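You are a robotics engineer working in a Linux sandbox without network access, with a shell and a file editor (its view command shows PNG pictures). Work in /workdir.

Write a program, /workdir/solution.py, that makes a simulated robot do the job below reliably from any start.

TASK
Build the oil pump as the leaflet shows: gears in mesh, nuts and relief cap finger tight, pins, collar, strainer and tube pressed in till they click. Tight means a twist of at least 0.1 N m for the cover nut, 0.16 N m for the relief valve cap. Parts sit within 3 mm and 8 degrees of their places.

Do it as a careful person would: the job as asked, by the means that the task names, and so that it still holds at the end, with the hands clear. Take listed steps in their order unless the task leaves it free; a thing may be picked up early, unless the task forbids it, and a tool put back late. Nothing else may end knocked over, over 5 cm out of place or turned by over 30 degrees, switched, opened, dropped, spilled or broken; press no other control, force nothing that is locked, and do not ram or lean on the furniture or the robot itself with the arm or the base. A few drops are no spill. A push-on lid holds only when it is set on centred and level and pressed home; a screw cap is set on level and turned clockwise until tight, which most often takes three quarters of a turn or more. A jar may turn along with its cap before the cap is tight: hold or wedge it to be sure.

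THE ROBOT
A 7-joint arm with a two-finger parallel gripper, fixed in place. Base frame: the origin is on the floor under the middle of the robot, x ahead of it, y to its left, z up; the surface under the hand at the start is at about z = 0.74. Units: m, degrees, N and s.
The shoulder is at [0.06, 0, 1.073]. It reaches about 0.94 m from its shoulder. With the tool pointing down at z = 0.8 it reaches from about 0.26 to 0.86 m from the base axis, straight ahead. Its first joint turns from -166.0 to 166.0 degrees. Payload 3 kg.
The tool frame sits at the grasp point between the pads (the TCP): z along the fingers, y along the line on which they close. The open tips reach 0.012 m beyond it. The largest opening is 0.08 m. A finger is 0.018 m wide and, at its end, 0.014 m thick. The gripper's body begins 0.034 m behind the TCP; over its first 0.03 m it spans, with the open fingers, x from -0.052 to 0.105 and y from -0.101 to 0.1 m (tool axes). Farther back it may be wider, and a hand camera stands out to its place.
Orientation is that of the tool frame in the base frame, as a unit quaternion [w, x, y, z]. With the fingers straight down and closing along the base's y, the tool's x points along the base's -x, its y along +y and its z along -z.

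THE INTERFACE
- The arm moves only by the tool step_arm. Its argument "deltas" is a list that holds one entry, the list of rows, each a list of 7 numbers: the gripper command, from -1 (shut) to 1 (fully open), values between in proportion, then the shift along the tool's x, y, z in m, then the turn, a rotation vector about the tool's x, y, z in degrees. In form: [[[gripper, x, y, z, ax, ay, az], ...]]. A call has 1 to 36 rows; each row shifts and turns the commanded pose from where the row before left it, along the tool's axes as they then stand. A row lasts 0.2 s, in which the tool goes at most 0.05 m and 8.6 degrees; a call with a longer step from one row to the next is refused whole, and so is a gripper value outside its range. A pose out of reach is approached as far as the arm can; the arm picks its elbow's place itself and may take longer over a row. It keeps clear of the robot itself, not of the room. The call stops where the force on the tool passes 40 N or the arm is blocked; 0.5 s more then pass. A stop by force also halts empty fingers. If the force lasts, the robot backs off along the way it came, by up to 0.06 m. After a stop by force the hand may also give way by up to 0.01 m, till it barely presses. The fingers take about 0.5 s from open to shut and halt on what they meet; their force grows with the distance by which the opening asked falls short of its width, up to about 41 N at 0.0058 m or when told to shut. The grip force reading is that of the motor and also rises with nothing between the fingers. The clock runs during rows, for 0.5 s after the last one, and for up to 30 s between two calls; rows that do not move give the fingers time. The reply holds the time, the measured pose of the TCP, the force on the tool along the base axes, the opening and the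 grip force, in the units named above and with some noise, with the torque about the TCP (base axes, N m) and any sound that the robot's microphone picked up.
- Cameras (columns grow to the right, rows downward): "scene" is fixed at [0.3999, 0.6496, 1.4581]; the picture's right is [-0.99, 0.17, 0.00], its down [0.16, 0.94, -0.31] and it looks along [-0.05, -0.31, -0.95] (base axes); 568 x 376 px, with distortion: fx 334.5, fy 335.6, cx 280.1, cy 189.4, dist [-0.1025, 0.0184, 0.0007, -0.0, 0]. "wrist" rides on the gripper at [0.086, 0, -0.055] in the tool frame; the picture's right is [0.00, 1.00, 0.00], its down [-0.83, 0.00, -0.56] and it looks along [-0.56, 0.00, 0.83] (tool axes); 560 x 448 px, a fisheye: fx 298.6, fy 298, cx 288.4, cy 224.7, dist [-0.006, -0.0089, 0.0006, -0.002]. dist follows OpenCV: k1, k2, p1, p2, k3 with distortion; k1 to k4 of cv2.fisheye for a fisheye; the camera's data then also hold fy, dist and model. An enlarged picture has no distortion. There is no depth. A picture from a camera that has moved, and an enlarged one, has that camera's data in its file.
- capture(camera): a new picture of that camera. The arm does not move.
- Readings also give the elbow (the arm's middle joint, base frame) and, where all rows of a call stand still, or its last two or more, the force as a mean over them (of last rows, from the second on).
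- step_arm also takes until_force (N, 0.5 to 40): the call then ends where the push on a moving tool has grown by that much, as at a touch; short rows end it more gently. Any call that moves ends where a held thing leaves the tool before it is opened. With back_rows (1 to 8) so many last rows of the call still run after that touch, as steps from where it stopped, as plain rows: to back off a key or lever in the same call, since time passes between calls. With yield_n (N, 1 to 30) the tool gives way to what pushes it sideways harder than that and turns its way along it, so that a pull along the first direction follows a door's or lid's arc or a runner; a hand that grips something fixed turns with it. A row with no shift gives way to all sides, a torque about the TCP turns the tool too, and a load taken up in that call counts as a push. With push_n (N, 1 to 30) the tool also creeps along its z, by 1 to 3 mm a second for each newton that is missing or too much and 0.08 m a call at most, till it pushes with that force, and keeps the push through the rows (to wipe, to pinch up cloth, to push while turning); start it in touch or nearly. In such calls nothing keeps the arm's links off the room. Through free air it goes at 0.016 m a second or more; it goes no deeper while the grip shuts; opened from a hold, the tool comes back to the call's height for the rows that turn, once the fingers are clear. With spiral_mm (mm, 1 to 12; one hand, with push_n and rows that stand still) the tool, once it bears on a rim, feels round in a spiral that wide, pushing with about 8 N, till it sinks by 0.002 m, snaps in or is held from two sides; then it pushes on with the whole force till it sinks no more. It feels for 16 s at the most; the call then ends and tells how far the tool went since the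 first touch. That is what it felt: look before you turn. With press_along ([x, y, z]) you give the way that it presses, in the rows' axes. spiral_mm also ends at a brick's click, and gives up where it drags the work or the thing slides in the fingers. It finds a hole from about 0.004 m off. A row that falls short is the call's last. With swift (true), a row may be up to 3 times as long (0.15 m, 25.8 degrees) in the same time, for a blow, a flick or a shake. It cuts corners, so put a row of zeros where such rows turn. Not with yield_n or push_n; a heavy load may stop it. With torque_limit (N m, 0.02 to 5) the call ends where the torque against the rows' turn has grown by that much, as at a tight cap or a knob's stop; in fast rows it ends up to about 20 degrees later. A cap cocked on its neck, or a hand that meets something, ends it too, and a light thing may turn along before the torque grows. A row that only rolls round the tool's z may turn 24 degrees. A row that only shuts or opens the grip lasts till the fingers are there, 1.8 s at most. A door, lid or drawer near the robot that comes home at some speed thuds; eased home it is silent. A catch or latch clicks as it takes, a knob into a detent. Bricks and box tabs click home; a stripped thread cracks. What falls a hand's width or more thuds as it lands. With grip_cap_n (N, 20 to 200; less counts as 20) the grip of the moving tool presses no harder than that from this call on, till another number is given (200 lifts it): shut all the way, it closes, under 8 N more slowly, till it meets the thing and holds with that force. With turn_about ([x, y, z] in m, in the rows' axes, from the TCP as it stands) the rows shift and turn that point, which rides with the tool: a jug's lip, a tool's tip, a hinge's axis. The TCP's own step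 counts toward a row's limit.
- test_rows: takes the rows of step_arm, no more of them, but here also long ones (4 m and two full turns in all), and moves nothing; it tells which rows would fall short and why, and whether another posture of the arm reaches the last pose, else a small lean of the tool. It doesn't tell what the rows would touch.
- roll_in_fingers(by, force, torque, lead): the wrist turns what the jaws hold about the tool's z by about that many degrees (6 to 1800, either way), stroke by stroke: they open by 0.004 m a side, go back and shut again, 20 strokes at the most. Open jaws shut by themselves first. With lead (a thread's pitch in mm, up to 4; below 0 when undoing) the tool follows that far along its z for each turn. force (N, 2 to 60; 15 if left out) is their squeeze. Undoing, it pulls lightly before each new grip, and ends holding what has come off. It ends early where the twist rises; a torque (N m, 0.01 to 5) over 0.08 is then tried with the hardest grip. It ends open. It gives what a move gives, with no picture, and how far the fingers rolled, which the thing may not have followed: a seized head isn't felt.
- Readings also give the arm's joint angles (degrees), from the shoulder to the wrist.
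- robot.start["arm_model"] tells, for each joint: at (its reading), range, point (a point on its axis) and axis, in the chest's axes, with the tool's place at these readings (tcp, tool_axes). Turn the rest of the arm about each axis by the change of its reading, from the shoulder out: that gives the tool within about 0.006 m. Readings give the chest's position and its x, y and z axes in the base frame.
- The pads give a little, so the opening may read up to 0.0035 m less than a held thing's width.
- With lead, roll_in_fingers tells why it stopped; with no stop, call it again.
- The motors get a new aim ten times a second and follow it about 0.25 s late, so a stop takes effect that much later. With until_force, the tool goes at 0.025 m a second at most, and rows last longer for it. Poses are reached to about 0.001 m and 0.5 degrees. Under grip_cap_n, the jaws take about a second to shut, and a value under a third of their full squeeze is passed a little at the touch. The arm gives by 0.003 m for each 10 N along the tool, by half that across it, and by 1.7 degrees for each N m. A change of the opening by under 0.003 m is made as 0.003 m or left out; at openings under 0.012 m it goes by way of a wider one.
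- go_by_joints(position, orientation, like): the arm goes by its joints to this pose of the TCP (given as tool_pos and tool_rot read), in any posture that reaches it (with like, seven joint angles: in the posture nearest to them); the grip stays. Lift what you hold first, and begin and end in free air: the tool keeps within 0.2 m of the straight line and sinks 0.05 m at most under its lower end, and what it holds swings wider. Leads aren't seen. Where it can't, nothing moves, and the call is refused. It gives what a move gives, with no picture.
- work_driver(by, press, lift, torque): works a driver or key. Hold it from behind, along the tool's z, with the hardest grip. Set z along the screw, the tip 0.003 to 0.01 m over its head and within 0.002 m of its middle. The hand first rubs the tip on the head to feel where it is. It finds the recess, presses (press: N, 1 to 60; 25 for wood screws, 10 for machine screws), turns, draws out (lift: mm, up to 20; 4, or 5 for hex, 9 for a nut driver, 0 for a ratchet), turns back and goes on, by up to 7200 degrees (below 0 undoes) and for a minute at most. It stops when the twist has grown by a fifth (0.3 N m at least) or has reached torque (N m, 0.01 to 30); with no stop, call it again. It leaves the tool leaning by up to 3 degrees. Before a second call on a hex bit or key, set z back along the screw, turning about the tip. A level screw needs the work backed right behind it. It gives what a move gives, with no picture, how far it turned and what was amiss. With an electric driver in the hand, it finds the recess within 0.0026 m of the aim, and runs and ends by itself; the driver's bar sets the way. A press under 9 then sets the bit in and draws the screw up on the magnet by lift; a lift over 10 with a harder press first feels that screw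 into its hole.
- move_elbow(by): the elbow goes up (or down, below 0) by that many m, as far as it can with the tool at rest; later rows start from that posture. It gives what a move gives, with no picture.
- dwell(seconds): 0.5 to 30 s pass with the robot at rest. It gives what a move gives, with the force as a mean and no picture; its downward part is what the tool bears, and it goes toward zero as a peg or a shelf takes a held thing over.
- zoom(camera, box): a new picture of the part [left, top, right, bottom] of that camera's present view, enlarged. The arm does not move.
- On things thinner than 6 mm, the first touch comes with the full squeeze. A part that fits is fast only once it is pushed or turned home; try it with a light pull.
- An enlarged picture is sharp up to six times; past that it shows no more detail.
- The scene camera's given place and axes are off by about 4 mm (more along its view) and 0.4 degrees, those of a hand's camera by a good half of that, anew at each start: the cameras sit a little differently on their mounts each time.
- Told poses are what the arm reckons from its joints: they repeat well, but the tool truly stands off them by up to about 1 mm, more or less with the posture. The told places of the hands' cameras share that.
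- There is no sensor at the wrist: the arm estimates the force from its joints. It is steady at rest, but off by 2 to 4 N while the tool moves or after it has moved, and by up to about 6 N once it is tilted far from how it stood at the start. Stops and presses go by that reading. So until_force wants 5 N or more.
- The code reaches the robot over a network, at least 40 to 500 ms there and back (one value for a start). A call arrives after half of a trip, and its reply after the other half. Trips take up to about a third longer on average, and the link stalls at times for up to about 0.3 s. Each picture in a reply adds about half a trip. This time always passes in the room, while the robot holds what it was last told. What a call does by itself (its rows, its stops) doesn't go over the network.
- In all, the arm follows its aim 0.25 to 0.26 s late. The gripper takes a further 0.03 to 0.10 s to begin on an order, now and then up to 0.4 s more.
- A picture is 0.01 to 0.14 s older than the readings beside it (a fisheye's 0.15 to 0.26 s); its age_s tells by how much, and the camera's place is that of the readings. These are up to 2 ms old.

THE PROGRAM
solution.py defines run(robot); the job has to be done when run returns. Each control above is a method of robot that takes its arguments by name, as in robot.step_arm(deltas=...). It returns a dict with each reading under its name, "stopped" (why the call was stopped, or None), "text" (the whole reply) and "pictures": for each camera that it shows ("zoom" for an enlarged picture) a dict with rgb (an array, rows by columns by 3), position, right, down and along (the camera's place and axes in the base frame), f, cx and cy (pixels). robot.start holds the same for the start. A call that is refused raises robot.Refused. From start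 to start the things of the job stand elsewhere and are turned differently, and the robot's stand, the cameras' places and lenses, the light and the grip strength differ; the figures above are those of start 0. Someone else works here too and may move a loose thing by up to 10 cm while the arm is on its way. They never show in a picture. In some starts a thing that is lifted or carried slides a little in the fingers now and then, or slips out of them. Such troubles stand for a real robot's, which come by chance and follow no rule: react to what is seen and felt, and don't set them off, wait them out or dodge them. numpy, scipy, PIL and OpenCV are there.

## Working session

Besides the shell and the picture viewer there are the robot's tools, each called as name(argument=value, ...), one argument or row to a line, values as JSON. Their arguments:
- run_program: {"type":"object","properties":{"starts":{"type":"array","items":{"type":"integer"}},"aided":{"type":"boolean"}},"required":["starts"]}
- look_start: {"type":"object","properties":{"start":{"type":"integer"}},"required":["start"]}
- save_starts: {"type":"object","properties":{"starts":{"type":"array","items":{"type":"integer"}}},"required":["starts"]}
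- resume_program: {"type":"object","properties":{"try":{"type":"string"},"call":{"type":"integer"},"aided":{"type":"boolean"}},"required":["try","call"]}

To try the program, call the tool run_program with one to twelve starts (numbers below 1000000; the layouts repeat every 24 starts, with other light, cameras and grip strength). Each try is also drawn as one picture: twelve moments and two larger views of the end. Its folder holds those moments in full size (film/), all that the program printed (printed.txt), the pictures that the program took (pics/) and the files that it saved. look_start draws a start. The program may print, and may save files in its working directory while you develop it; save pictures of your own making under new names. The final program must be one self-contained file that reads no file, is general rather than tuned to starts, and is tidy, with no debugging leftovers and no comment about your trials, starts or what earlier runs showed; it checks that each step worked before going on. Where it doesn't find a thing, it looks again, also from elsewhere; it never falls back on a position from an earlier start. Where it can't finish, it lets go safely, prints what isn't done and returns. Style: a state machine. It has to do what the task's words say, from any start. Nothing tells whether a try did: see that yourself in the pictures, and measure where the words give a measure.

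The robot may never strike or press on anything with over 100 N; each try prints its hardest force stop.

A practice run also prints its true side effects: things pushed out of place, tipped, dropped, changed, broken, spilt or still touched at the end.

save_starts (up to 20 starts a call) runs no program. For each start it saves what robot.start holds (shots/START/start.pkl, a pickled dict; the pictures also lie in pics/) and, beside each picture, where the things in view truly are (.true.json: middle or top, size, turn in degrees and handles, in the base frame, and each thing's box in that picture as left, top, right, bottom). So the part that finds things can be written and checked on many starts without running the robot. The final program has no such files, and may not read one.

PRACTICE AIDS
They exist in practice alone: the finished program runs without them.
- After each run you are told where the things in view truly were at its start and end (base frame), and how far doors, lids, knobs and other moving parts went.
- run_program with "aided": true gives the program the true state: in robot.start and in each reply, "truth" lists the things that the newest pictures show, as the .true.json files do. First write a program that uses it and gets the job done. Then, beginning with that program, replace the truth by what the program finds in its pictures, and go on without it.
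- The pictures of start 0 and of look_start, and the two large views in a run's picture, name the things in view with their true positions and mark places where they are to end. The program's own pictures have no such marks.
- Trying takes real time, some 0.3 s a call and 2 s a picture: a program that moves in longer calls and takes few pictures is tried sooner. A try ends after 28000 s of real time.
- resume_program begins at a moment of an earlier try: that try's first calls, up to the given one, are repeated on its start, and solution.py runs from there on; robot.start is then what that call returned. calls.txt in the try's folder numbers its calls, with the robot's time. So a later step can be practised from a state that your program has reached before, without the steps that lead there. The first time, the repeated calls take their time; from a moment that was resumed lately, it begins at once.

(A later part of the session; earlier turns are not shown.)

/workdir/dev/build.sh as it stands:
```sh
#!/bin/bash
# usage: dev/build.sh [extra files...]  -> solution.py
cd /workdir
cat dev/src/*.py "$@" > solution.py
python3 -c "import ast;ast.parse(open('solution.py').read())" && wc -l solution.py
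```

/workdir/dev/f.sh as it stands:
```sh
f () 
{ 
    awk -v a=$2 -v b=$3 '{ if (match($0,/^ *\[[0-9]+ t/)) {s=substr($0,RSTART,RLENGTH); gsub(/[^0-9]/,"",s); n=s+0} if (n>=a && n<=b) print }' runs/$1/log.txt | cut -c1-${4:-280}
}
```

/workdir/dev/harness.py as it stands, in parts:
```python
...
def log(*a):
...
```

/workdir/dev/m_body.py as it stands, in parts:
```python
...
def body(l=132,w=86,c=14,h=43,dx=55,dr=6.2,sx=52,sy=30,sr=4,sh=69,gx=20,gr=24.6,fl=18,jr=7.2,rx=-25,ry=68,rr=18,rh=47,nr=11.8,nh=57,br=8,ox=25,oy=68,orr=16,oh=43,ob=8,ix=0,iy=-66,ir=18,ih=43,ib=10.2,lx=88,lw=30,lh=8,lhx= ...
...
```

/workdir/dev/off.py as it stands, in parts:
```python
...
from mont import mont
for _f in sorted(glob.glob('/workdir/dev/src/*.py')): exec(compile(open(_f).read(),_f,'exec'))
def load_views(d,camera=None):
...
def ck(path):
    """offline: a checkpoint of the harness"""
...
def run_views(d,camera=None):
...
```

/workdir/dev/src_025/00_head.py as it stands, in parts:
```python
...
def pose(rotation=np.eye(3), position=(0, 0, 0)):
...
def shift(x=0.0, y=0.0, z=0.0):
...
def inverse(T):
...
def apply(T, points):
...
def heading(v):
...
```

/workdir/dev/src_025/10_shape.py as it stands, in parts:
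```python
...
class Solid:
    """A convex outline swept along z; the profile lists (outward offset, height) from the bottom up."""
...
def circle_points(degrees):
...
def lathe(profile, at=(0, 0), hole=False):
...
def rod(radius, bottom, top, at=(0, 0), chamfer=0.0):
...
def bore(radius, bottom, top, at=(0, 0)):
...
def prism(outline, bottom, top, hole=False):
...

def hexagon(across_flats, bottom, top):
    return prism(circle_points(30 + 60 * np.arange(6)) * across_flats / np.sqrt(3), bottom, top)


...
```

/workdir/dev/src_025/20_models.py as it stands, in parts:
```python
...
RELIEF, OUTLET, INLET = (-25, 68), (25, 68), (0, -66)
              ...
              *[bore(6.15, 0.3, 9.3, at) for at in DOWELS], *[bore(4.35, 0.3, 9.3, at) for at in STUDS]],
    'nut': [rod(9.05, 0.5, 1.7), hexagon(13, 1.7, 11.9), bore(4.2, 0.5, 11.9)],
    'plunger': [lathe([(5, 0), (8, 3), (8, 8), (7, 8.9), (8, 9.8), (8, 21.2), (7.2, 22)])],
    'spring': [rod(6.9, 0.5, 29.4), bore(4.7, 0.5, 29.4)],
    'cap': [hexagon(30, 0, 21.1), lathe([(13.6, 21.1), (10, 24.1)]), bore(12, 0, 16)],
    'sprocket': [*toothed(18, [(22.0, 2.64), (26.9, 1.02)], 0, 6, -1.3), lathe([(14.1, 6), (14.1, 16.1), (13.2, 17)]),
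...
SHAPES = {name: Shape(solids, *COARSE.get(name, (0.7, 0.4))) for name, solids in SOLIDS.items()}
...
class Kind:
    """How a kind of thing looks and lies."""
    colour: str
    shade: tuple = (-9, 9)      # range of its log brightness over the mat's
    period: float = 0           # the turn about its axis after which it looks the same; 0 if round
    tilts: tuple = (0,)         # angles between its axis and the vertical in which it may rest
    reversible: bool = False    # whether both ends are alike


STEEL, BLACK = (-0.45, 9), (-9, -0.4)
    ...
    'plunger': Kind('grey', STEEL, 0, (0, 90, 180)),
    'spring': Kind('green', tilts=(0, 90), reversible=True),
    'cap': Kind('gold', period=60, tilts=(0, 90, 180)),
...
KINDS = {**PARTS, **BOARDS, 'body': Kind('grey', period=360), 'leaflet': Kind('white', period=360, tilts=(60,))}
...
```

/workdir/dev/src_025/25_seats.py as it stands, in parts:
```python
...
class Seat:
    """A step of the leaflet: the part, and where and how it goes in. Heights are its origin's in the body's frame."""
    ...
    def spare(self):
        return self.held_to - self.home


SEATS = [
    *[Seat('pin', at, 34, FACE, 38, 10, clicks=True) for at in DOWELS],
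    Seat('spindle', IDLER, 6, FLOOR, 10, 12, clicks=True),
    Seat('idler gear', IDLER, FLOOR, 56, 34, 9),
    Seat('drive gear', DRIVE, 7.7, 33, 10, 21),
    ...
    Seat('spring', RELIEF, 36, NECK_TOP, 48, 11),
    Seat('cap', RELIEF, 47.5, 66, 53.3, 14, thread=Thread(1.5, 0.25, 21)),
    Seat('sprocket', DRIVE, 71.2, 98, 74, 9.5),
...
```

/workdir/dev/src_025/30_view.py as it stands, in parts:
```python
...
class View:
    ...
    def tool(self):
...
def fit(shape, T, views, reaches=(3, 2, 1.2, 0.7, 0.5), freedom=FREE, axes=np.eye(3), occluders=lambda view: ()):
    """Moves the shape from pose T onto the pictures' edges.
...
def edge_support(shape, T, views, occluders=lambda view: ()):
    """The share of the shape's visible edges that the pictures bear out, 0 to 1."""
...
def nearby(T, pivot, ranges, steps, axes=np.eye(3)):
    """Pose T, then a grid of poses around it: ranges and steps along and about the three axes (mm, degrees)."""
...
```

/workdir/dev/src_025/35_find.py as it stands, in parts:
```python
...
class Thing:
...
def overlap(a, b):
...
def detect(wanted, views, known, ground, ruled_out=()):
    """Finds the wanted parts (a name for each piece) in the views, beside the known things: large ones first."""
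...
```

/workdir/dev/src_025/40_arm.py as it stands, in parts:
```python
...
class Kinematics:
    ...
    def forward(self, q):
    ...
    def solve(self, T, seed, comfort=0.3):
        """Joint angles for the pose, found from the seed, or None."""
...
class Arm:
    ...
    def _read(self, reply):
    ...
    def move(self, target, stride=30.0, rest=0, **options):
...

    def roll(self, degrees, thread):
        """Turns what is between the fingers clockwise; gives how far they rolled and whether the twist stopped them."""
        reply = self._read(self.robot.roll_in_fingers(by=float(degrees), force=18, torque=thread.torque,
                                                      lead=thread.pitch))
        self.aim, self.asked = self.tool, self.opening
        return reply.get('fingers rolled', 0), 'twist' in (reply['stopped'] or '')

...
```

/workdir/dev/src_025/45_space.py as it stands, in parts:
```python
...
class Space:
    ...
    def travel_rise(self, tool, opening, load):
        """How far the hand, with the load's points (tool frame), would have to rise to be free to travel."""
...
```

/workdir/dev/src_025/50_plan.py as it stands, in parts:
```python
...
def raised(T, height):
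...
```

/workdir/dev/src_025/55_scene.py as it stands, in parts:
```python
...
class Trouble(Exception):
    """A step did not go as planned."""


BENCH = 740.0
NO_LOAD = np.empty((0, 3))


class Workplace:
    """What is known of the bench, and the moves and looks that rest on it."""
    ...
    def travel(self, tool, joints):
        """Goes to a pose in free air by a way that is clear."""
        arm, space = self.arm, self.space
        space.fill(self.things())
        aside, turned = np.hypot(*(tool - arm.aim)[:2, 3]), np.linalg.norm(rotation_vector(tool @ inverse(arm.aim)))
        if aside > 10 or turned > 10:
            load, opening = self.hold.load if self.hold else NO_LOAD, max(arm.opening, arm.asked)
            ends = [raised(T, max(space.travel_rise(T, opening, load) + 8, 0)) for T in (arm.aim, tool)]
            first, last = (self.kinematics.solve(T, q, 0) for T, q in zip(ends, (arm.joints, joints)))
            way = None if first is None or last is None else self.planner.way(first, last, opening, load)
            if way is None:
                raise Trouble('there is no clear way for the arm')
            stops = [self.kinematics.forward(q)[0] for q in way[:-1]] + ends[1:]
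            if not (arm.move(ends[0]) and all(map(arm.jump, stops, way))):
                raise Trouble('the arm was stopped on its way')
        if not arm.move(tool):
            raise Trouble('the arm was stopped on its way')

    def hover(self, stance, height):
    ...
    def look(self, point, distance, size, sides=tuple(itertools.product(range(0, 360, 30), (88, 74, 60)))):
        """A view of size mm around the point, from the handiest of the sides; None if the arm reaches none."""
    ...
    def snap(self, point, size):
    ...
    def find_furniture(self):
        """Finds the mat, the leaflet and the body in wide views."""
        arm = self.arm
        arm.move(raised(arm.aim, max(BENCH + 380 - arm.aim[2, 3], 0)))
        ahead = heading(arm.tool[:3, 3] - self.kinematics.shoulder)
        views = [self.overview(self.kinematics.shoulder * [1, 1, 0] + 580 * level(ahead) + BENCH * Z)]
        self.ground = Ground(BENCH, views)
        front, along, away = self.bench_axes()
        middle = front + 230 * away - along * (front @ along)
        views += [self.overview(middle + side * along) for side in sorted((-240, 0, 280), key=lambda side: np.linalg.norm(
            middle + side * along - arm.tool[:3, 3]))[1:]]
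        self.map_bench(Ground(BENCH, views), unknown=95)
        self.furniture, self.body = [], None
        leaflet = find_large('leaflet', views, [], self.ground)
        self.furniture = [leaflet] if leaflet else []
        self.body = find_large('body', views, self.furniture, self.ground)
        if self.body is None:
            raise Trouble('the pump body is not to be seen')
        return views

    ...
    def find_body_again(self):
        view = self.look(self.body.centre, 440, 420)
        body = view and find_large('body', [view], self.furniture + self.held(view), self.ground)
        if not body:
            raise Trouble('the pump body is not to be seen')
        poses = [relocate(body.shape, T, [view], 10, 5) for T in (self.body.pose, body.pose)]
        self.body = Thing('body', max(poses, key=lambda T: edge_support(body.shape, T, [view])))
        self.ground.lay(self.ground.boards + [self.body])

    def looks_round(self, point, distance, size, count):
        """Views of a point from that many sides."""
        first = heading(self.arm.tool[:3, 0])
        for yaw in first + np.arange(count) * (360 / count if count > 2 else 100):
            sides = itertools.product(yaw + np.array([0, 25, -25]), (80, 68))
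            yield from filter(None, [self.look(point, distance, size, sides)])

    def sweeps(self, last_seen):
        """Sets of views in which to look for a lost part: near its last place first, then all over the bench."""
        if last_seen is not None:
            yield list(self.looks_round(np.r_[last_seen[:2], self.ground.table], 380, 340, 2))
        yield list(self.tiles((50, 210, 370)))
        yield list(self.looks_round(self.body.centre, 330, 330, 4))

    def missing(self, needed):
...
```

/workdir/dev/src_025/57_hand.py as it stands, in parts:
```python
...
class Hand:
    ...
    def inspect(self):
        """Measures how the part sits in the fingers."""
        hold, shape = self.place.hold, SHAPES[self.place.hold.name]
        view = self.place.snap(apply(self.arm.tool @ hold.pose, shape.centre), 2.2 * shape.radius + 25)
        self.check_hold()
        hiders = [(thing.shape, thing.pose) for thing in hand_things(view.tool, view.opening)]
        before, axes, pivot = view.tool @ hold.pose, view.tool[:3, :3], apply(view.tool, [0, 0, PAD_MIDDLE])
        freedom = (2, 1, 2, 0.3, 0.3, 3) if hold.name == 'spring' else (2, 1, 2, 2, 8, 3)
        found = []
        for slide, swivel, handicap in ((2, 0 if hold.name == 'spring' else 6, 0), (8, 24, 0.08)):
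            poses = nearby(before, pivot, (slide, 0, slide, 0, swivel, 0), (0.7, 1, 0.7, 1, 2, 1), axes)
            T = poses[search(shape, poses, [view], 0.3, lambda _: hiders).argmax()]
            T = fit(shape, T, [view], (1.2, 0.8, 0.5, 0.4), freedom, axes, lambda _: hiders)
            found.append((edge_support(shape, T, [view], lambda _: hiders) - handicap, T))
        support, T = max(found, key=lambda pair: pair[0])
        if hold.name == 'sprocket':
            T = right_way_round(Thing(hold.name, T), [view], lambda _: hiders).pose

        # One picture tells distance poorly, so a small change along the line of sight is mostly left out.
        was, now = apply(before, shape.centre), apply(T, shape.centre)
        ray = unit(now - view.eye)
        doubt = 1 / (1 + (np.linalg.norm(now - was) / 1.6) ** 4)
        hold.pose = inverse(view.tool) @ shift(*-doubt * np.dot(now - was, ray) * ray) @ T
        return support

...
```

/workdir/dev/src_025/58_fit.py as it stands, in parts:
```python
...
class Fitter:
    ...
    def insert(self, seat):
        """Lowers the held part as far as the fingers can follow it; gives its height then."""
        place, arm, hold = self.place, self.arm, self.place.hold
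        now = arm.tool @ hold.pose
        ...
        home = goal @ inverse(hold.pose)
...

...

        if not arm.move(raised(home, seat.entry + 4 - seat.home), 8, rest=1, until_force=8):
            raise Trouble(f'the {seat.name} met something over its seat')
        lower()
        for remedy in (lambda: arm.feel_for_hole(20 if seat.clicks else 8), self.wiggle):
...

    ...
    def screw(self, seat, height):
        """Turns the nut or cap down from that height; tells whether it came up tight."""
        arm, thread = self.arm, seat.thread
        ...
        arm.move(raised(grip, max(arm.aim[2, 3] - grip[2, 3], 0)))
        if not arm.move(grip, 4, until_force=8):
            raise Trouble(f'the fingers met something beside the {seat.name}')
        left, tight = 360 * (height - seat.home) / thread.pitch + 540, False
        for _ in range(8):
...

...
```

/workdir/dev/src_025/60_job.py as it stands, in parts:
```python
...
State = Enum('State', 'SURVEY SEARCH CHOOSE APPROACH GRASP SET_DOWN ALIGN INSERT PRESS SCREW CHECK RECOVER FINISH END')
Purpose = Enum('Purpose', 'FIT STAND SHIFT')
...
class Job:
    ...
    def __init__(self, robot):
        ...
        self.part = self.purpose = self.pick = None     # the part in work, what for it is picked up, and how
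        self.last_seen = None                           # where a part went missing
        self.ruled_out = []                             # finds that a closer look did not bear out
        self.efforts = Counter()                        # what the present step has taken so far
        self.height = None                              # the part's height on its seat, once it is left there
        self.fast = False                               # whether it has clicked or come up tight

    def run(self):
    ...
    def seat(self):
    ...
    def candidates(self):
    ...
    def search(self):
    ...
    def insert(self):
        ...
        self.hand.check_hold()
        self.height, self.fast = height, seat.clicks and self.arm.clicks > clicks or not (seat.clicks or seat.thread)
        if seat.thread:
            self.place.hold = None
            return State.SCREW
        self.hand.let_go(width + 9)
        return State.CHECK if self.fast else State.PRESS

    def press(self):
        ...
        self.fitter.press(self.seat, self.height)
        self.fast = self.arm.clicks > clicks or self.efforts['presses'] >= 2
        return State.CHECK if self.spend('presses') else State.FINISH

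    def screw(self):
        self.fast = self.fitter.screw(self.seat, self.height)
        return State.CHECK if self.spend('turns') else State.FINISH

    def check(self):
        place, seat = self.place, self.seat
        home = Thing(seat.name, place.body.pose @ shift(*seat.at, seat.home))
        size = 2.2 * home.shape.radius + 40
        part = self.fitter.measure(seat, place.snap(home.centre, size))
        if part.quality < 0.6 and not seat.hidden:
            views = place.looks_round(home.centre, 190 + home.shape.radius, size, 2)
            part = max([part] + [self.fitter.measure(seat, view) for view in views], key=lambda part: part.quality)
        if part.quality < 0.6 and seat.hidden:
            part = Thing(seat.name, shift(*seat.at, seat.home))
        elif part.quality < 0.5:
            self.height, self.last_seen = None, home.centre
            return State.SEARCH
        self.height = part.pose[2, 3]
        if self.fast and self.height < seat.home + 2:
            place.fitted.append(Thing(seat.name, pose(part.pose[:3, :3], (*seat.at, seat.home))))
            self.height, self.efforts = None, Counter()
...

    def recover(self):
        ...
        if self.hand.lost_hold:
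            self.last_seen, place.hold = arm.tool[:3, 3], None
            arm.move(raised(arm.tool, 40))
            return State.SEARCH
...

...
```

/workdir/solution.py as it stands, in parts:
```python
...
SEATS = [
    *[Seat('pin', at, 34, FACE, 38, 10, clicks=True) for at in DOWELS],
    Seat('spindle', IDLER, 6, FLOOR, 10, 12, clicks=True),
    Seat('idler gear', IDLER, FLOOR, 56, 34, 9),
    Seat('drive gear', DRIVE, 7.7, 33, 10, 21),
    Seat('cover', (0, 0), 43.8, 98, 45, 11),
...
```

View /tmp/m.png

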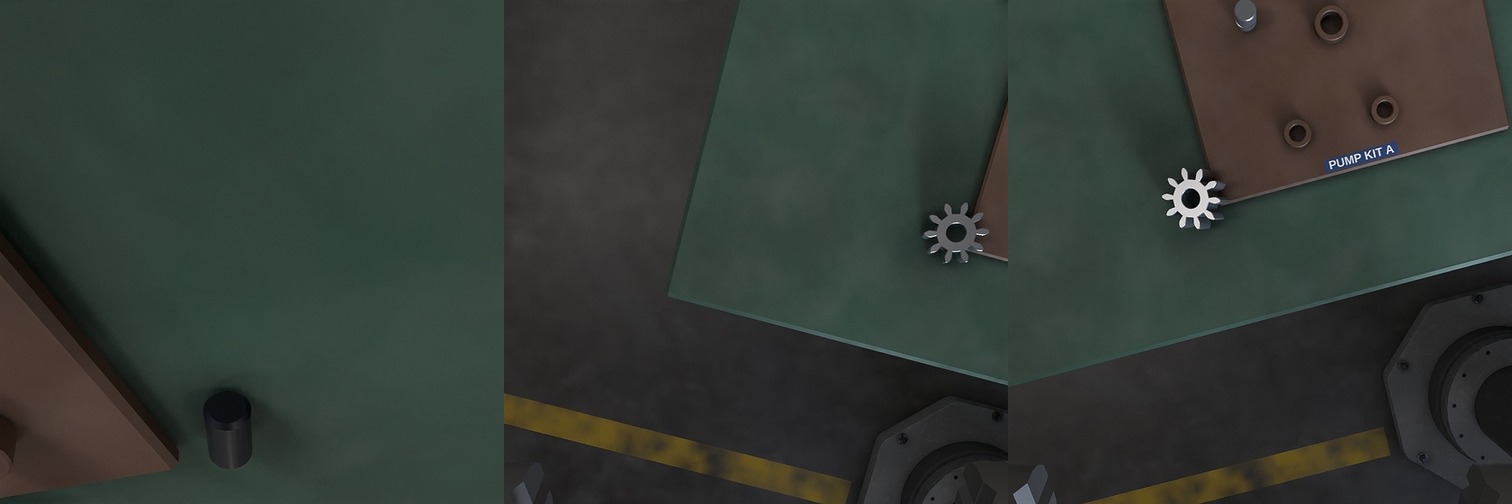

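```bash
cd /workdir; python3 - <<'E'
import re
def sub(path,a,b,n=1):
    s=open(path).read();assert s.count(a)>=1,(path,a);assert n!=1 or s.count(a)==1,(path,a,s.count(a));open(path,'w').write(s.replace(a,b))
P='dev/src/'
sub(P+'10_shape.py','''def hexagon(across_flats, bottom, top):
    return prism(circle_points(30 + 60 * np.arange(6)) * across_flats / np.sqrt(3), bottom, top)
''','''def hexagon(profile):
    """The profile lists (half the width across the flats, height)."""
    return Solid(np.zeros((6, 2)), circle_points(30 + 60 * np.arange(6)) * 2 / np.sqrt(3), profile)
''')
sub(P+'20_models.py',"""    'nut': [rod(9.05, 0.5, 1.7), hexagon(13, 1.7, 11.9), bore(4.2, 0.5, 11.9)],""",
"""    'nut': [lathe([(9, 0.5), (9, 1.4), (8.4, 2)]), hexagon([(6.5, 2), (6.5, 11.4), (5.95, 12)]),
            lathe([(4.25, 0.5), (4.25, 11.4), (4.85, 12)], hole=True)],""")
sub(P+'20_models.py',"hexagon(30, 0, 21.1)","hexagon([(15, 0), (15, 21.1)])")
sub(P+'20_models.py',"""    reversible: bool = False    # whether both ends are alike
""","""    reversible: bool = False    # whether both ends are alike
    ragged: bool = False        # whether its outline follows its model only roughly
""")
sub(P+'20_models.py',"tilts=(0, 90), reversible=True),","tilts=(0, 90), reversible=True, ragged=True),")
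sub(P+'25_seats.py',"Seat('cap', RELIEF, 47.5,","Seat('cap', RELIEF, 48,")
sub(P+'25_seats.py','''        return self.held_to - self.home
''','''        return self.held_to - self.home

    @property
    def highest(self):
        """The greatest measured height at which the part counts as home."""
        return self.home + (4 if KINDS[self.name].ragged else 2)
''')
sub(P+'40_arm.py','''    def roll(self, degrees, thread):
        """Turns what is between the fingers clockwise; gives how far they rolled and whether the twist stopped them."""
        reply = self._read(self.robot.roll_in_fingers(by=float(degrees), force=18, torque=thread.torque,
                                                      lead=thread.pitch))
''','''    def roll(self, degrees, squeeze, thread):
        """Turns what is between the fingers clockwise; gives how far they rolled and whether the twist stopped them."""
        reply = self._read(self.robot.roll_in_fingers(by=float(degrees), force=squeeze, torque=thread.torque,
                                                      lead=thread.pitch))
''')
sub(P+'55_scene.py','''            ends = [raised(T, max(space.travel_rise(T, opening, load) + 8, 0)) for T in (arm.aim, tool)]
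            first, last = (self.kinematics.solve(T, q, 0) for T, q in zip(ends, (arm.joints, joints)))
            way = None if first is None or last is None else self.planner.way(first, last, opening, load)
            if way is None:
                raise Trouble('there is no clear way for the arm')
            stops = [self.kinematics.forward(q)[0] for q in way[:-1]] + ends[1:]
            if not (arm.move(ends[0]) and all(map(arm.jump, stops, way))):
                raise Trouble('the arm was stopped on its way')
        if not arm.move(tool):
            raise Trouble('the arm was stopped on its way')
''','''            first, last = (raised(T, max(space.travel_rise(T, opening, load) + 8, 0)) for T in (arm.aim, tool))
            expect(arm.move(first), 'the arm was stopped on its way')
            joints = self.kinematics.solve(last, joints, 0)
            way = joints is not None and self.planner.way(arm.joints, joints, opening, load)
            expect(way, 'there is no clear way for the arm')
            stops = [self.kinematics.forward(q)[0] for q in way[:-1]] + [last]
            expect(all(map(arm.jump, stops, way)), 'the arm was stopped on its way')
        expect(arm.move(tool), 'the arm was stopped on its way')
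''')
sub(P+'55_scene.py','''    """A step did not go as planned."""

''','''    """A step did not go as planned."""


def expect(condition, trouble):
    if not condition:
        raise Trouble(trouble)

''')
sub(P+'55_scene.py','''        if self.body is None:
            raise Trouble('the pump body is not to be seen')
''','''        expect(self.body, 'the pump body is not to be seen')
''')
sub(P+'55_scene.py','''        if not body:
            raise Trouble('the pump body is not to be seen')
''','''        expect(body, 'the pump body is not to be seen')
''')
sub(P+'55_scene.py','''    def looks_round(self, point, distance, size, count):
        """Views of a point from that many sides."""
        first = heading(self.arm.tool[:3, 0])
        for yaw in first + np.arange(count) * (360 / count if count > 2 else 100):
            sides = itertools.product(yaw + np.array([0, 25, -25]), (80, 68))
            yield from filter(None, [self.look(point, distance, size, sides)])
''','''    def looks_round(self, point, distance, size, turns, elevations=(80, 68)):
        """Views of a point from sides that lie these turns from the present one, or as near to them as may be."""
        for yaw in heading(self.arm.tool[:3, 0]) + np.array(turns):
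            tries = (itertools.product(yaw + np.array(offsets), elevations)
                     for offsets in ((0, 25, -25), (50, -50, 80, -80), (110, -110, 145, -145, 180)))
            yield from itertools.islice(filter(None, (self.look(point, distance, size, sides) for sides in tries)), 1)
''')
sub(P+'55_scene.py',"380, 340, 2))","380, 340, (0, 100)))")
sub(P+'55_scene.py',"330, 330, 4))","330, 330, (0, 90, 180, 270)))")

sub(P+'57_hand.py','''        freedom = (2, 1, 2, 0.3, 0.3, 3) if hold.name == 'spring' else (2, 1, 2, 2, 8, 3)
        found = []
        for slide, swivel, handicap in ((2, 0 if hold.name == 'spring' else 6, 0), (8, 24, 0.08)):
            poses = nearby(before, pivot, (slide, 0, slide, 0, swivel, 0), (0.7, 1, 0.7, 1, 2, 1), axes)
            T = poses[search(shape, poses, [view], 0.3, lambda _: hiders).argmax()]
''','''        ragged, found = KINDS[hold.name].ragged, []
        freedom = (0.1, 1, 2, 0.1, 0.1, 1) if ragged else (2, 1, 2, 2, 8, 3)
        for play, swivel, handicap in ((2, 6, 0), (8, 24, 0.15 if ragged else 0.08)):
            ranges = (0, 0, play, 0, 0, 0) if ragged and not handicap else (play, 0, play, 0, swivel, 0)
            poses = nearby(before, pivot, ranges, (0.7, 1, 0.7, 1, 2, 1), axes)
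            T = poses[search(shape, poses, [view], 0.3, lambda _: hiders).argmax()]
''')

s=open(P+'58_fit.py').read()
a=s.index("        left, tight = 360");
s=s[:a]+'''        left, stops = 360 * (height - seat.home) / thread.pitch + 540, 0
        while left > 0 and stops < 2:
            squeeze = 60 if stops or height < seat.home + 1 else 18
            rolled, resisted = arm.roll(200 if stops else np.clip(left, 200, 1800), squeeze, thread)
            left, stops = left - max(rolled, 120), stops + 1 if resisted else 0
        arm.move(raised(arm.aim, 40), 12)
        return stops == 2

    def measure(self, seat, view):
        """The part on its seat's axis, in the body's frame, with how well the view bears it out as its quality."""
        place, shape, period = self.place, SHAPES[seat.name], KINDS[seat.name].period % 360
        hiders, found = place.hiders(view), []

        def fitted(T, freedom):
            return fit(shape, T, [view], (1.2, 0.8, 0.5), freedom, occluders=lambda _: hiders)

        def support(T):
            return edge_support(shape, T, [view], lambda _: hiders)

        for height in np.arange(seat.held_to - 4 if seat.hidden else seat.home, seat.entry + 4, 7):
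            T = place.body.pose @ shift(*seat.at, height)
            poses = nearby(T, T[:3, 3], (0, 0, 4, 0, 0, period / 2), (1, 1, 0.7, 1, 1, 30 / shape.radius))
            T = poses[search(shape, poses, [view], 0.4, lambda _: hiders).argmax()]
            found.append(fitted(T, (0.2, 0.2, 3, 0.01, 0.01, 10)))
        T = max(found, key=support)
        askew = fitted(T, (1, 1, 0.3, 2, 2, 10))
        return Thing(seat.name, inverse(place.body.pose) @ T, max(support(T), support(askew)))

    def examine(self, seat):
        """Measures the part on its seat, from further sides as long as it doesn't show plainly at home."""
        place, shape = self.place, SHAPES[seat.name]
        centre, size = apply(place.body.pose @ shift(*seat.at, seat.home), shape.centre), 2.2 * shape.radius + 40
        further = place.looks_round(centre, 190 + shape.radius, size, () if seat.hidden else (70, -70), (60,))
        found = []
        for view in itertools.chain([place.snap(centre, size)], further):
            found.append(self.measure(seat, view))
            if found[-1].quality > 0.6 and found[-1].pose[2, 3] < seat.highest:
                return found[-1]
        return max(found, key=lambda part: part.quality)
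'''
s=s.replace("tells whether it came up tight.","tells whether it came up tight, and again under the hardest grip.")
s=s.replace('''        if not arm.move(grip, 4, until_force=8):
            raise Trouble(f'the fingers met something beside the {seat.name}')
''','''        expect(arm.move(grip, 4, until_force=8), f'the fingers met something beside the {seat.name}')
''')
s=s.replace('''        if not arm.move(raised(home, seat.entry + 4 - seat.home), 8, rest=1, until_force=8):
            raise Trouble(f'the {seat.name} met something over its seat')
''','''        expect(arm.move(raised(home, seat.entry + 4 - seat.home), 8, rest=1, until_force=8),
               f'the {seat.name} met something over its seat')
''')
open(P+'58_fit.py','w').write(s)

J=P+'60_job.py'
sub(J,'''        self.last_seen = None
        return State.CHOOSE if self.candidates() else State.FINISH
''','''        self.last_seen = None
        if self.height is not None and self.seat.name in place.missing(self.needed):
            return State.CHECK
        self.height = None
        return State.CHOOSE if self.candidates() else State.FINISH
''')
sub(J,'''        self.height, self.fast = height, seat.clicks and self.arm.clicks > clicks or not (seat.clicks or seat.thread)
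        if seat.thread:
            self.place.hold = None
            return State.SCREW
''','''        self.height, self.fast = height, self.arm.clicks > clicks if seat.clicks else not seat.thread
        if seat.thread:
            self.height, self.place.hold = seat.held_to, None
            return State.SCREW
''')
sub(J,"self.fast = self.arm.clicks > clicks or self.efforts['presses'] >= 2","self.fast = self.fast or self.arm.clicks > clicks or self.efforts['presses'] >= 2")
sub(J,"self.fast = self.fitter.screw(self.seat, self.height)","self.fast = self.fitter.screw(self.seat, self.height)")
sub(J,'''        home = Thing(seat.name, place.body.pose @ shift(*seat.at, seat.home))
        size = 2.2 * home.shape.radius + 40
        part = self.fitter.measure(seat, place.snap(home.centre, size))
        if part.quality < 0.6 and not seat.hidden:
            views = place.looks_round(home.centre, 190 + home.shape.radius, size, 2)
            part = max([part] + [self.fitter.measure(seat, view) for view in views], key=lambda part: part.quality)
        if part.quality < 0.6 and seat.hidden:
            part = Thing(seat.name, shift(*seat.at, seat.home))
        elif part.quality < 0.5:
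            self.height, self.last_seen = None, home.centre
            return State.SEARCH
        self.height = part.pose[2, 3]
        if self.fast and self.height < seat.home + 2:
''','''        part = self.fitter.examine(seat)
        if part.quality < 0.6 and seat.hidden:
            part = Thing(seat.name, shift(*seat.at, seat.home))
        elif part.quality < 0.5:
            self.height, self.last_seen = None, apply(place.body.pose, [*seat.at, seat.home])
            return State.SEARCH
        self.height = part.pose[2, 3]
        if self.fast and self.height < seat.highest:
''')
sub(J,'''            self.last_seen, place.hold = arm.tool[:3, 3], None
''','''            seat, (*at, _) = self.seat, apply(inverse(place.body.pose), arm.tool[:3, 3])
            if self.purpose is Purpose.FIT and np.hypot(*np.subtract(at, seat.at)) < 8:
                self.height, self.fast = seat.entry, not (seat.clicks or seat.thread)
            self.last_seen, place.hold = arm.tool[:3, 3], None
''')
E
cat > /tmp/t_meas.py <<'E'
exec(open('/workdir/dev/off.py').read())
import re
for d in sorted(glob.glob('/workdir/runs/025*')):
    V=run_views(d);L=[l for l in open(d+'/log.txt') if l.startswith(' measure')];F=sorted(glob.glob(d+'/o*_in.jpg'))
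    cks=sorted(glob.glob(d+'/ck_*.pkl'));out=[]
    for f,l in zip(F,L):
        n=int(f.split('/')[-1][1:5]);after=[c for c in cks if int(c.split('ck_')[1][:4])>=n-1][0]
        job=ck(after);job.place.fitted.pop();seat=job.seat;v=V[n]();v.camera=job.arm.camera
        r=job.fitter.measure(seat,v);old=re.findall(r'q (\S+) \[.* (\S+) *\] home',l)[0]
        out.append(f'{seat.name[:6]} {old[0]}>{r.quality:.2f} {r.pose[2,3]-seat.home:+.1f}')
    print(d[-1],' | '.join(out))
E
cd /tmp && python3 /tmp/t_meas.py; cat /workdir/dev/t_detect.py
```

```text
0 pin 0.56>0.94 +0.8 | pin 0.47>0.86 +1.3 | pin 0.87>0.86 +5.2 | pin 0.92>0.92 +0.5 | pin 0.92>0.94 +0.6 | pin 0.94>0.94 -0.1 | pin 0.90>0.93 +0.9 | spindl 0.86>0.87 +0.0 | idler  0.92>0.92 +0.1 | drive  0.76>0.77 +0.3 | cover 0.79>0.84 +0.4 | nut 0.93>0.91 +0.6 | nut 0.97>0.94 +0.4 | nut 0.97>0.97 +0.3 | nut 0.95>0.92 +0.4 | plunge 0.37>0.50 +27.6 | spring 0.57>0.58 +0.0 | spring 0.71>0.72 +3.5 | spring 0.80>0.82 -2.8 | cap 0.96>0.95 +0.7 | sprock 0.69>0.71 +0.0 | collar 0.90>0.90 +0.3 | tube 0.83>0.83 +0.5 | strain 0.79>0.79 +0.3
1 pin 0.93>0.93 +0.3 | pin 0.91>0.92 +0.2 | spindl 0.81>0.81 +0.4 | idler  0.88>0.88 +0.6 | drive  0.83>0.84 +0.9 | cover 0.78>0.81 +0.5 | nut 0.94>0.93 +0.3 | nut 0.91>0.89 +0.7 | nut 0.96>0.94 +0.6 | nut 0.97>0.97 -0.0 | nut 0.95>0.94 +0.1 | nut 0.97>0.97 -0.3 | nut 0.97>0.97 +0.1 | nut 0.88>0.89 +1.3 | plunge 0.51>0.52 +29.0 | spring 0.86>0.87 -2.5 | cap 0.97>0.97 +0.0 | sprock 0.61>0.79 +0.6 | collar 0.87>0.87 +0.5 | tube 0.83>0.84 +0.6 | strain 0.85>0.86 +0.3
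2 pin 0.97>0.97 +0.5 | pin 0.51>0.56 +0.2 | pin 0.58>0.89 +1.3 | pin 0.84>0.82 +7.7 | pin 0.96>0.96 +0.7 | pin 0.96>0.97 +0.4 | pin 0.96>0.98 +0.4 | spindl 0.89>0.88 +0.3 | idler  0.90>0.91 -0.3 | drive  0.64>0.65 +0.8 | cover 0.60>0.82 +0.3 | nut 0.96>0.95 +0.2 | nut 0.92>0.91 -0.4 | nut 0.94>0.94 +0.8 | nut 0.94>0.91 +0.5 | nut 0.93>0.93 +0.1 | nut 0.93>0.92 +0.3 | plunge 0.45>0.58 +27.8 | spring 0.81>0.88 +0.3 | cap 0.94>0.94 +0.4 | sprock 0.73>0.80 +0.3 | collar 0.89>0.89 +0.1 | tube 0.79>0.79 +0.8 | strain 0.80>0.81 +0.2
7 pin 0.89>0.90 -0.1 | pin 0.56>0.93 -0.6 | pin 0.61>0.84 -0.3 | pin 0.78>0.89 +3.4 | pin 0.89>0.91 -0.0 | pin 0.91>0.91 +0.1 | pin 0.89>0.93 +0.2 | spindl 0.89>0.88 +0.1 | idler  0.87>0.88 +0.2 | drive  0.74>0.75 +0.6 | cover 0.73>0.77 +0.2 | nut 0.94>0.91 +0.2 | nut 0.91>0.92 +0.1 | nut 0.95>0.95 +0.2 | nut 0.96>0.96 -0.0 | nut 0.90>0.96 -0.0 | nut 0.96>0.91 +0.5 | nut 0.92>0.93 +0.1 | nut 0.91>0.96 -0.0 | plunge 0.49>0.53 +27.6 | spring 0.87>0.88 -0.3 | cap 0.96>0.97 -0.1 | sprock 0.76>0.79 -0.5 | collar 0.92>0.92 +0.5 | tube 0.80>0.80 +0.2 | strain 0.90>0.90 +0.4
exec(open('/workdir/dev/off.py').read())
ims=[]
for n in map(int,sys.argv[1:]):
    t0=time.time();cam,V,g,known=scene(n);tiles=[v for v in V if v.name=='tile']
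    F=detect(ALL,tiles,known,g);tr=truth_of(n);miss=list(ALL);s=''
    for t in sorted(F,key=lambda t:ALL.index(t.name)):
        miss.remove(t.name);c=[u for u in tr if NAME.get(u['name'])==t.name]
        u=min(c,key=lambda u:np.linalg.norm(1000*np.array(u['centre'])-t.centre)) if c else None
        tilt=angle_between(t.axis,Z)
        if u is not None:
            d=np.linalg.norm(1000*np.array(u['centre'])+[0,0,1]-t.centre);dt=min(abs(tilt-u['tilt']),abs(180-tilt-u['tilt']) if KINDS[t.name].reversible else 999)
            if d>2.7 or dt>6 or t.quality<.6: s+=f' [{t.name} q{t.quality:.2f} d{d:.1f} tilt {tilt:.0f}/{u["tilt"]}]'
        else: s+=f' ({t.name} q{t.quality:.2f} tilt {tilt:.0f})'
    rest=[c for c in detect.candidates if not any(overlap(c,f) for f in F)]
    rival=max(((c.quality-f.quality,c.name,f.name) for c in detect.candidates for f in F if overlap(c,f) and (c.name!=f.name or not alike(c,f))),default=None)
    print(n,round(time.time()-t0),'s missing',miss,s,'| stray',max(((round(c.quality,2),c.name) for c in rest),default=None),'rival',rival,flush=True)
    pickle.dump([(t.name,t.pose,t.quality) for t in F],open(f'/workdir/data/parts{n}.pkl','wb'))
    bad=[t for t in F if t.quality<.65 or t.name=='spindle']+sorted(rest,key=lambda t:-t.quality)[:2]
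    ims+=[crop(t,max(tiles,key=lambda v:v.margin(t.centre)),130) for t in bad]
    for nm in miss:
        for u in tr:
            if NAME.get(u['name'])==nm:
                t=Thing(nm,shift(*1000*np.array(u['centre'])-SHAPES[nm].centre),-n);ims.append(crop(t,max(tiles,key=lambda v:v.margin(t.centre)),130))
sheet(f'/tmp/s{sys.argv[1]}.png',ims,12)
```

```bash
cd /workdir; python3 - <<'E'
s=open('dev/t_detect.py').read()
s=s.replace("    rest=[c for c in detect.candidates if not any(overlap(c,f) for f in F)]\n","    rest=[]\n")
a=s.index("    rival=max(");b=s.index("    pickle.dump")
s=s[:a]+"    print(n,round(time.time()-t0),'s missing',miss,s,[round(t.quality,2) for t in F if t.name=='nut'],flush=True)\n"+s[b:]
open('dev/t_detect.py','w').write(s)
E
(python3 dev/t_detect.py 0 1 2 3 4 5 > /tmp/a.txt 2>&1 & python3 dev/t_detect.py 6 7 8 9 10 11 > /tmp/b.txt 2>&1; wait); cat /tmp/a.txt /tmp/b.txt; . dev/f.sh; f 025_start7 486 512 220 | grep -v "^      [a-z]* .*q[01]"; grep -l "left the tool" runs/*/log.txt
```

```text
0 32 s missing []  (tube q0.86 tilt 93) (strainer q0.90 tilt 76) [np.float64(0.8), np.float64(0.8), np.float64(0.75), np.float64(0.8)]
1 33 s missing []  (tube q0.76 tilt 93) [np.float64(0.74), np.float64(0.72), np.float64(0.75), np.float64(0.73)]
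2 32 s missing []  (tube q0.68 tilt 93) (strainer q0.83 tilt 69) [np.float64(0.73), np.float64(0.73), np.float64(0.72), np.float64(0.72)]
3 31 s missing []  [pin q0.59 d1.3 tilt 90/90] (tube q0.81 tilt 93) (strainer q0.80 tilt 76) [np.float64(0.69), np.float64(0.7), np.float64(0.72), np.float64(0.69)]
4 29 s missing []  (tube q0.72 tilt 93) (strainer q0.74 tilt 76) [np.float64(0.63), np.float64(0.73), np.float64(0.74), np.float64(0.72)]
5 33 s missing []  (tube q0.82 tilt 94) (strainer q0.79 tilt 91) [np.float64(0.78), np.float64(0.76), np.float64(0.77), np.float64(0.76)]
6 36 s missing []  [collar q0.83 d0.5 tilt 10/0] (tube q0.60 tilt 93) (strainer q0.83 tilt 75) [np.float64(0.79), np.float64(0.75), np.float64(0.75), np.float64(0.74)]
7 32 s missing []  (tube q0.82 tilt 93) [np.float64(0.75), np.float64(0.72), np.float64(0.76), np.float64(0.67)]
8 33 s missing []  [pin q0.57 d2.3 tilt 103/90] (tube q0.57 tilt 93) (strainer q0.82 tilt 76) [np.float64(0.74), np.float64(0.69), np.float64(0.66), np.float64(0.66)]
9 31 s missing []  (tube q0.86 tilt 93) (strainer q0.78 tilt 76) [np.float64(0.71), np.float64(0.68), np.float64(0.66), np.float64(0.67)]
10 32 s missing []  (tube q0.59 tilt 93) (strainer q0.78 tilt 75) [np.float64(0.77), np.float64(0.7), np.float64(0.74), np.float64(0.7)]
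11 37 s missing []  [pin q0.69 d1.7 tilt 78/90] [nut q0.60 d2.1 tilt 0/0] [np.float64(0.6), np.float64(0.68), np.float64(0.69), np.float64(0.68)]
[487 t1264] step 9 check -> CHOOSE cpu 0.3 
[487 t1264] step 9 choose -> APPROACH cpu 0.2 nut q0.75 at [534.2  59.9 746.8] lean 0.3 FIT joints [  7.  27.  -0. 139.  -0.  14.  45.]
 sight nut q0.75 at [534.2  59.9 746.8] lean 0.3 -> nut q0.88 at [533.9  60.4 746.9] lean 0.4 truth [375. 451. 800.] yaw 100.0 tilt 0 {'foot_top_z': [0.794, 0.806]}
[491 t1269] step 9 approach -> GRASP cpu 0.4 
 inspect nut support 0.9135058670730956 moved [-1.17  0.28 -0.5 ] turned [-0.06 -1.09 -0.14] centre in tool [-0.89  0.25  8.25] world [535.04  60.16 777.64] lean 1.4 truth [375. 451. 800.] yaw 100.0 tilt 0 {'foot_top_z':
[498 t1277] step 9 grasp -> ALIGN cpu 0.6 
   [500 t1280.1] go_by_joints  {} p [486.5 323.2 849.2] F [-2.1  4.8 -0.4] M [-0.41 -0.08 -0.04] w 0.0 g 28 the held thing left the tool; the commanded pose is now the measured one 
[500 t1280] align TROUBLE the arm was stopped on its way
[502 t1282] step 9 recover -> SEARCH cpu 0.0 
[509 t1290] step 9 search -> CHOOSE cpu 1.2 
      missing []
[509 t1290] step 9 choose -> APPROACH cpu 0.1 nut q0.81 at [505.6 289.2 754.9] lean 0.5 FIT joints [ 33.  31.  -0. 129.  -0.  20.   2.]
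 sight nut q0.81 at [505.6 289.2 754.9] lean 0.5 -> nut q0.88 at [505.  289.4 754.9] lean 0.4 truth [375. 451. 800.] yaw 100.0 tilt 0 {'foot_top_z': [0.794, 0.806]}
[512 t1294] step 9 approach -> GRASP cpu 0.4 
 inspect nut support 0.8524369943868416 moved [-0.16  0.21 -0.27] turned [-0.08 -0.11 -0.04] centre in tool [-0.65  0.24  8.69] world [505.08 289.57 784.45] lean 0.6 truth [375. 451. 800.] yaw 100.0 tilt 0 {'foot_top_z':
runs/022_start7/log.txt
runs/025_start2/log.txt
runs/025_start7/log.txt
```

```bash
cd /workdir; python3 - <<'E'
def sub(path,a,b):
    s=open(path).read();assert s.count(a)==1,(path,a,s.count(a));open(path,'w').write(s.replace(a,b))
sub('dev/src/60_job.py',"if part.quality < 0.6 and seat.hidden:","if part.quality < 0.72 and seat.hidden:")
E
cat > dev/skipnuts.py <<'E'
for _s in SEATS[7:10]: _s.home,_s.held_to,_s.thread=60.4,61.5,None
E
dev/build.sh dev/harness.py dev/joblog.py dev/skipnuts.py; python3 -c "
exec(open('solution.py').read())"
```

```text
2538 solution.py
```

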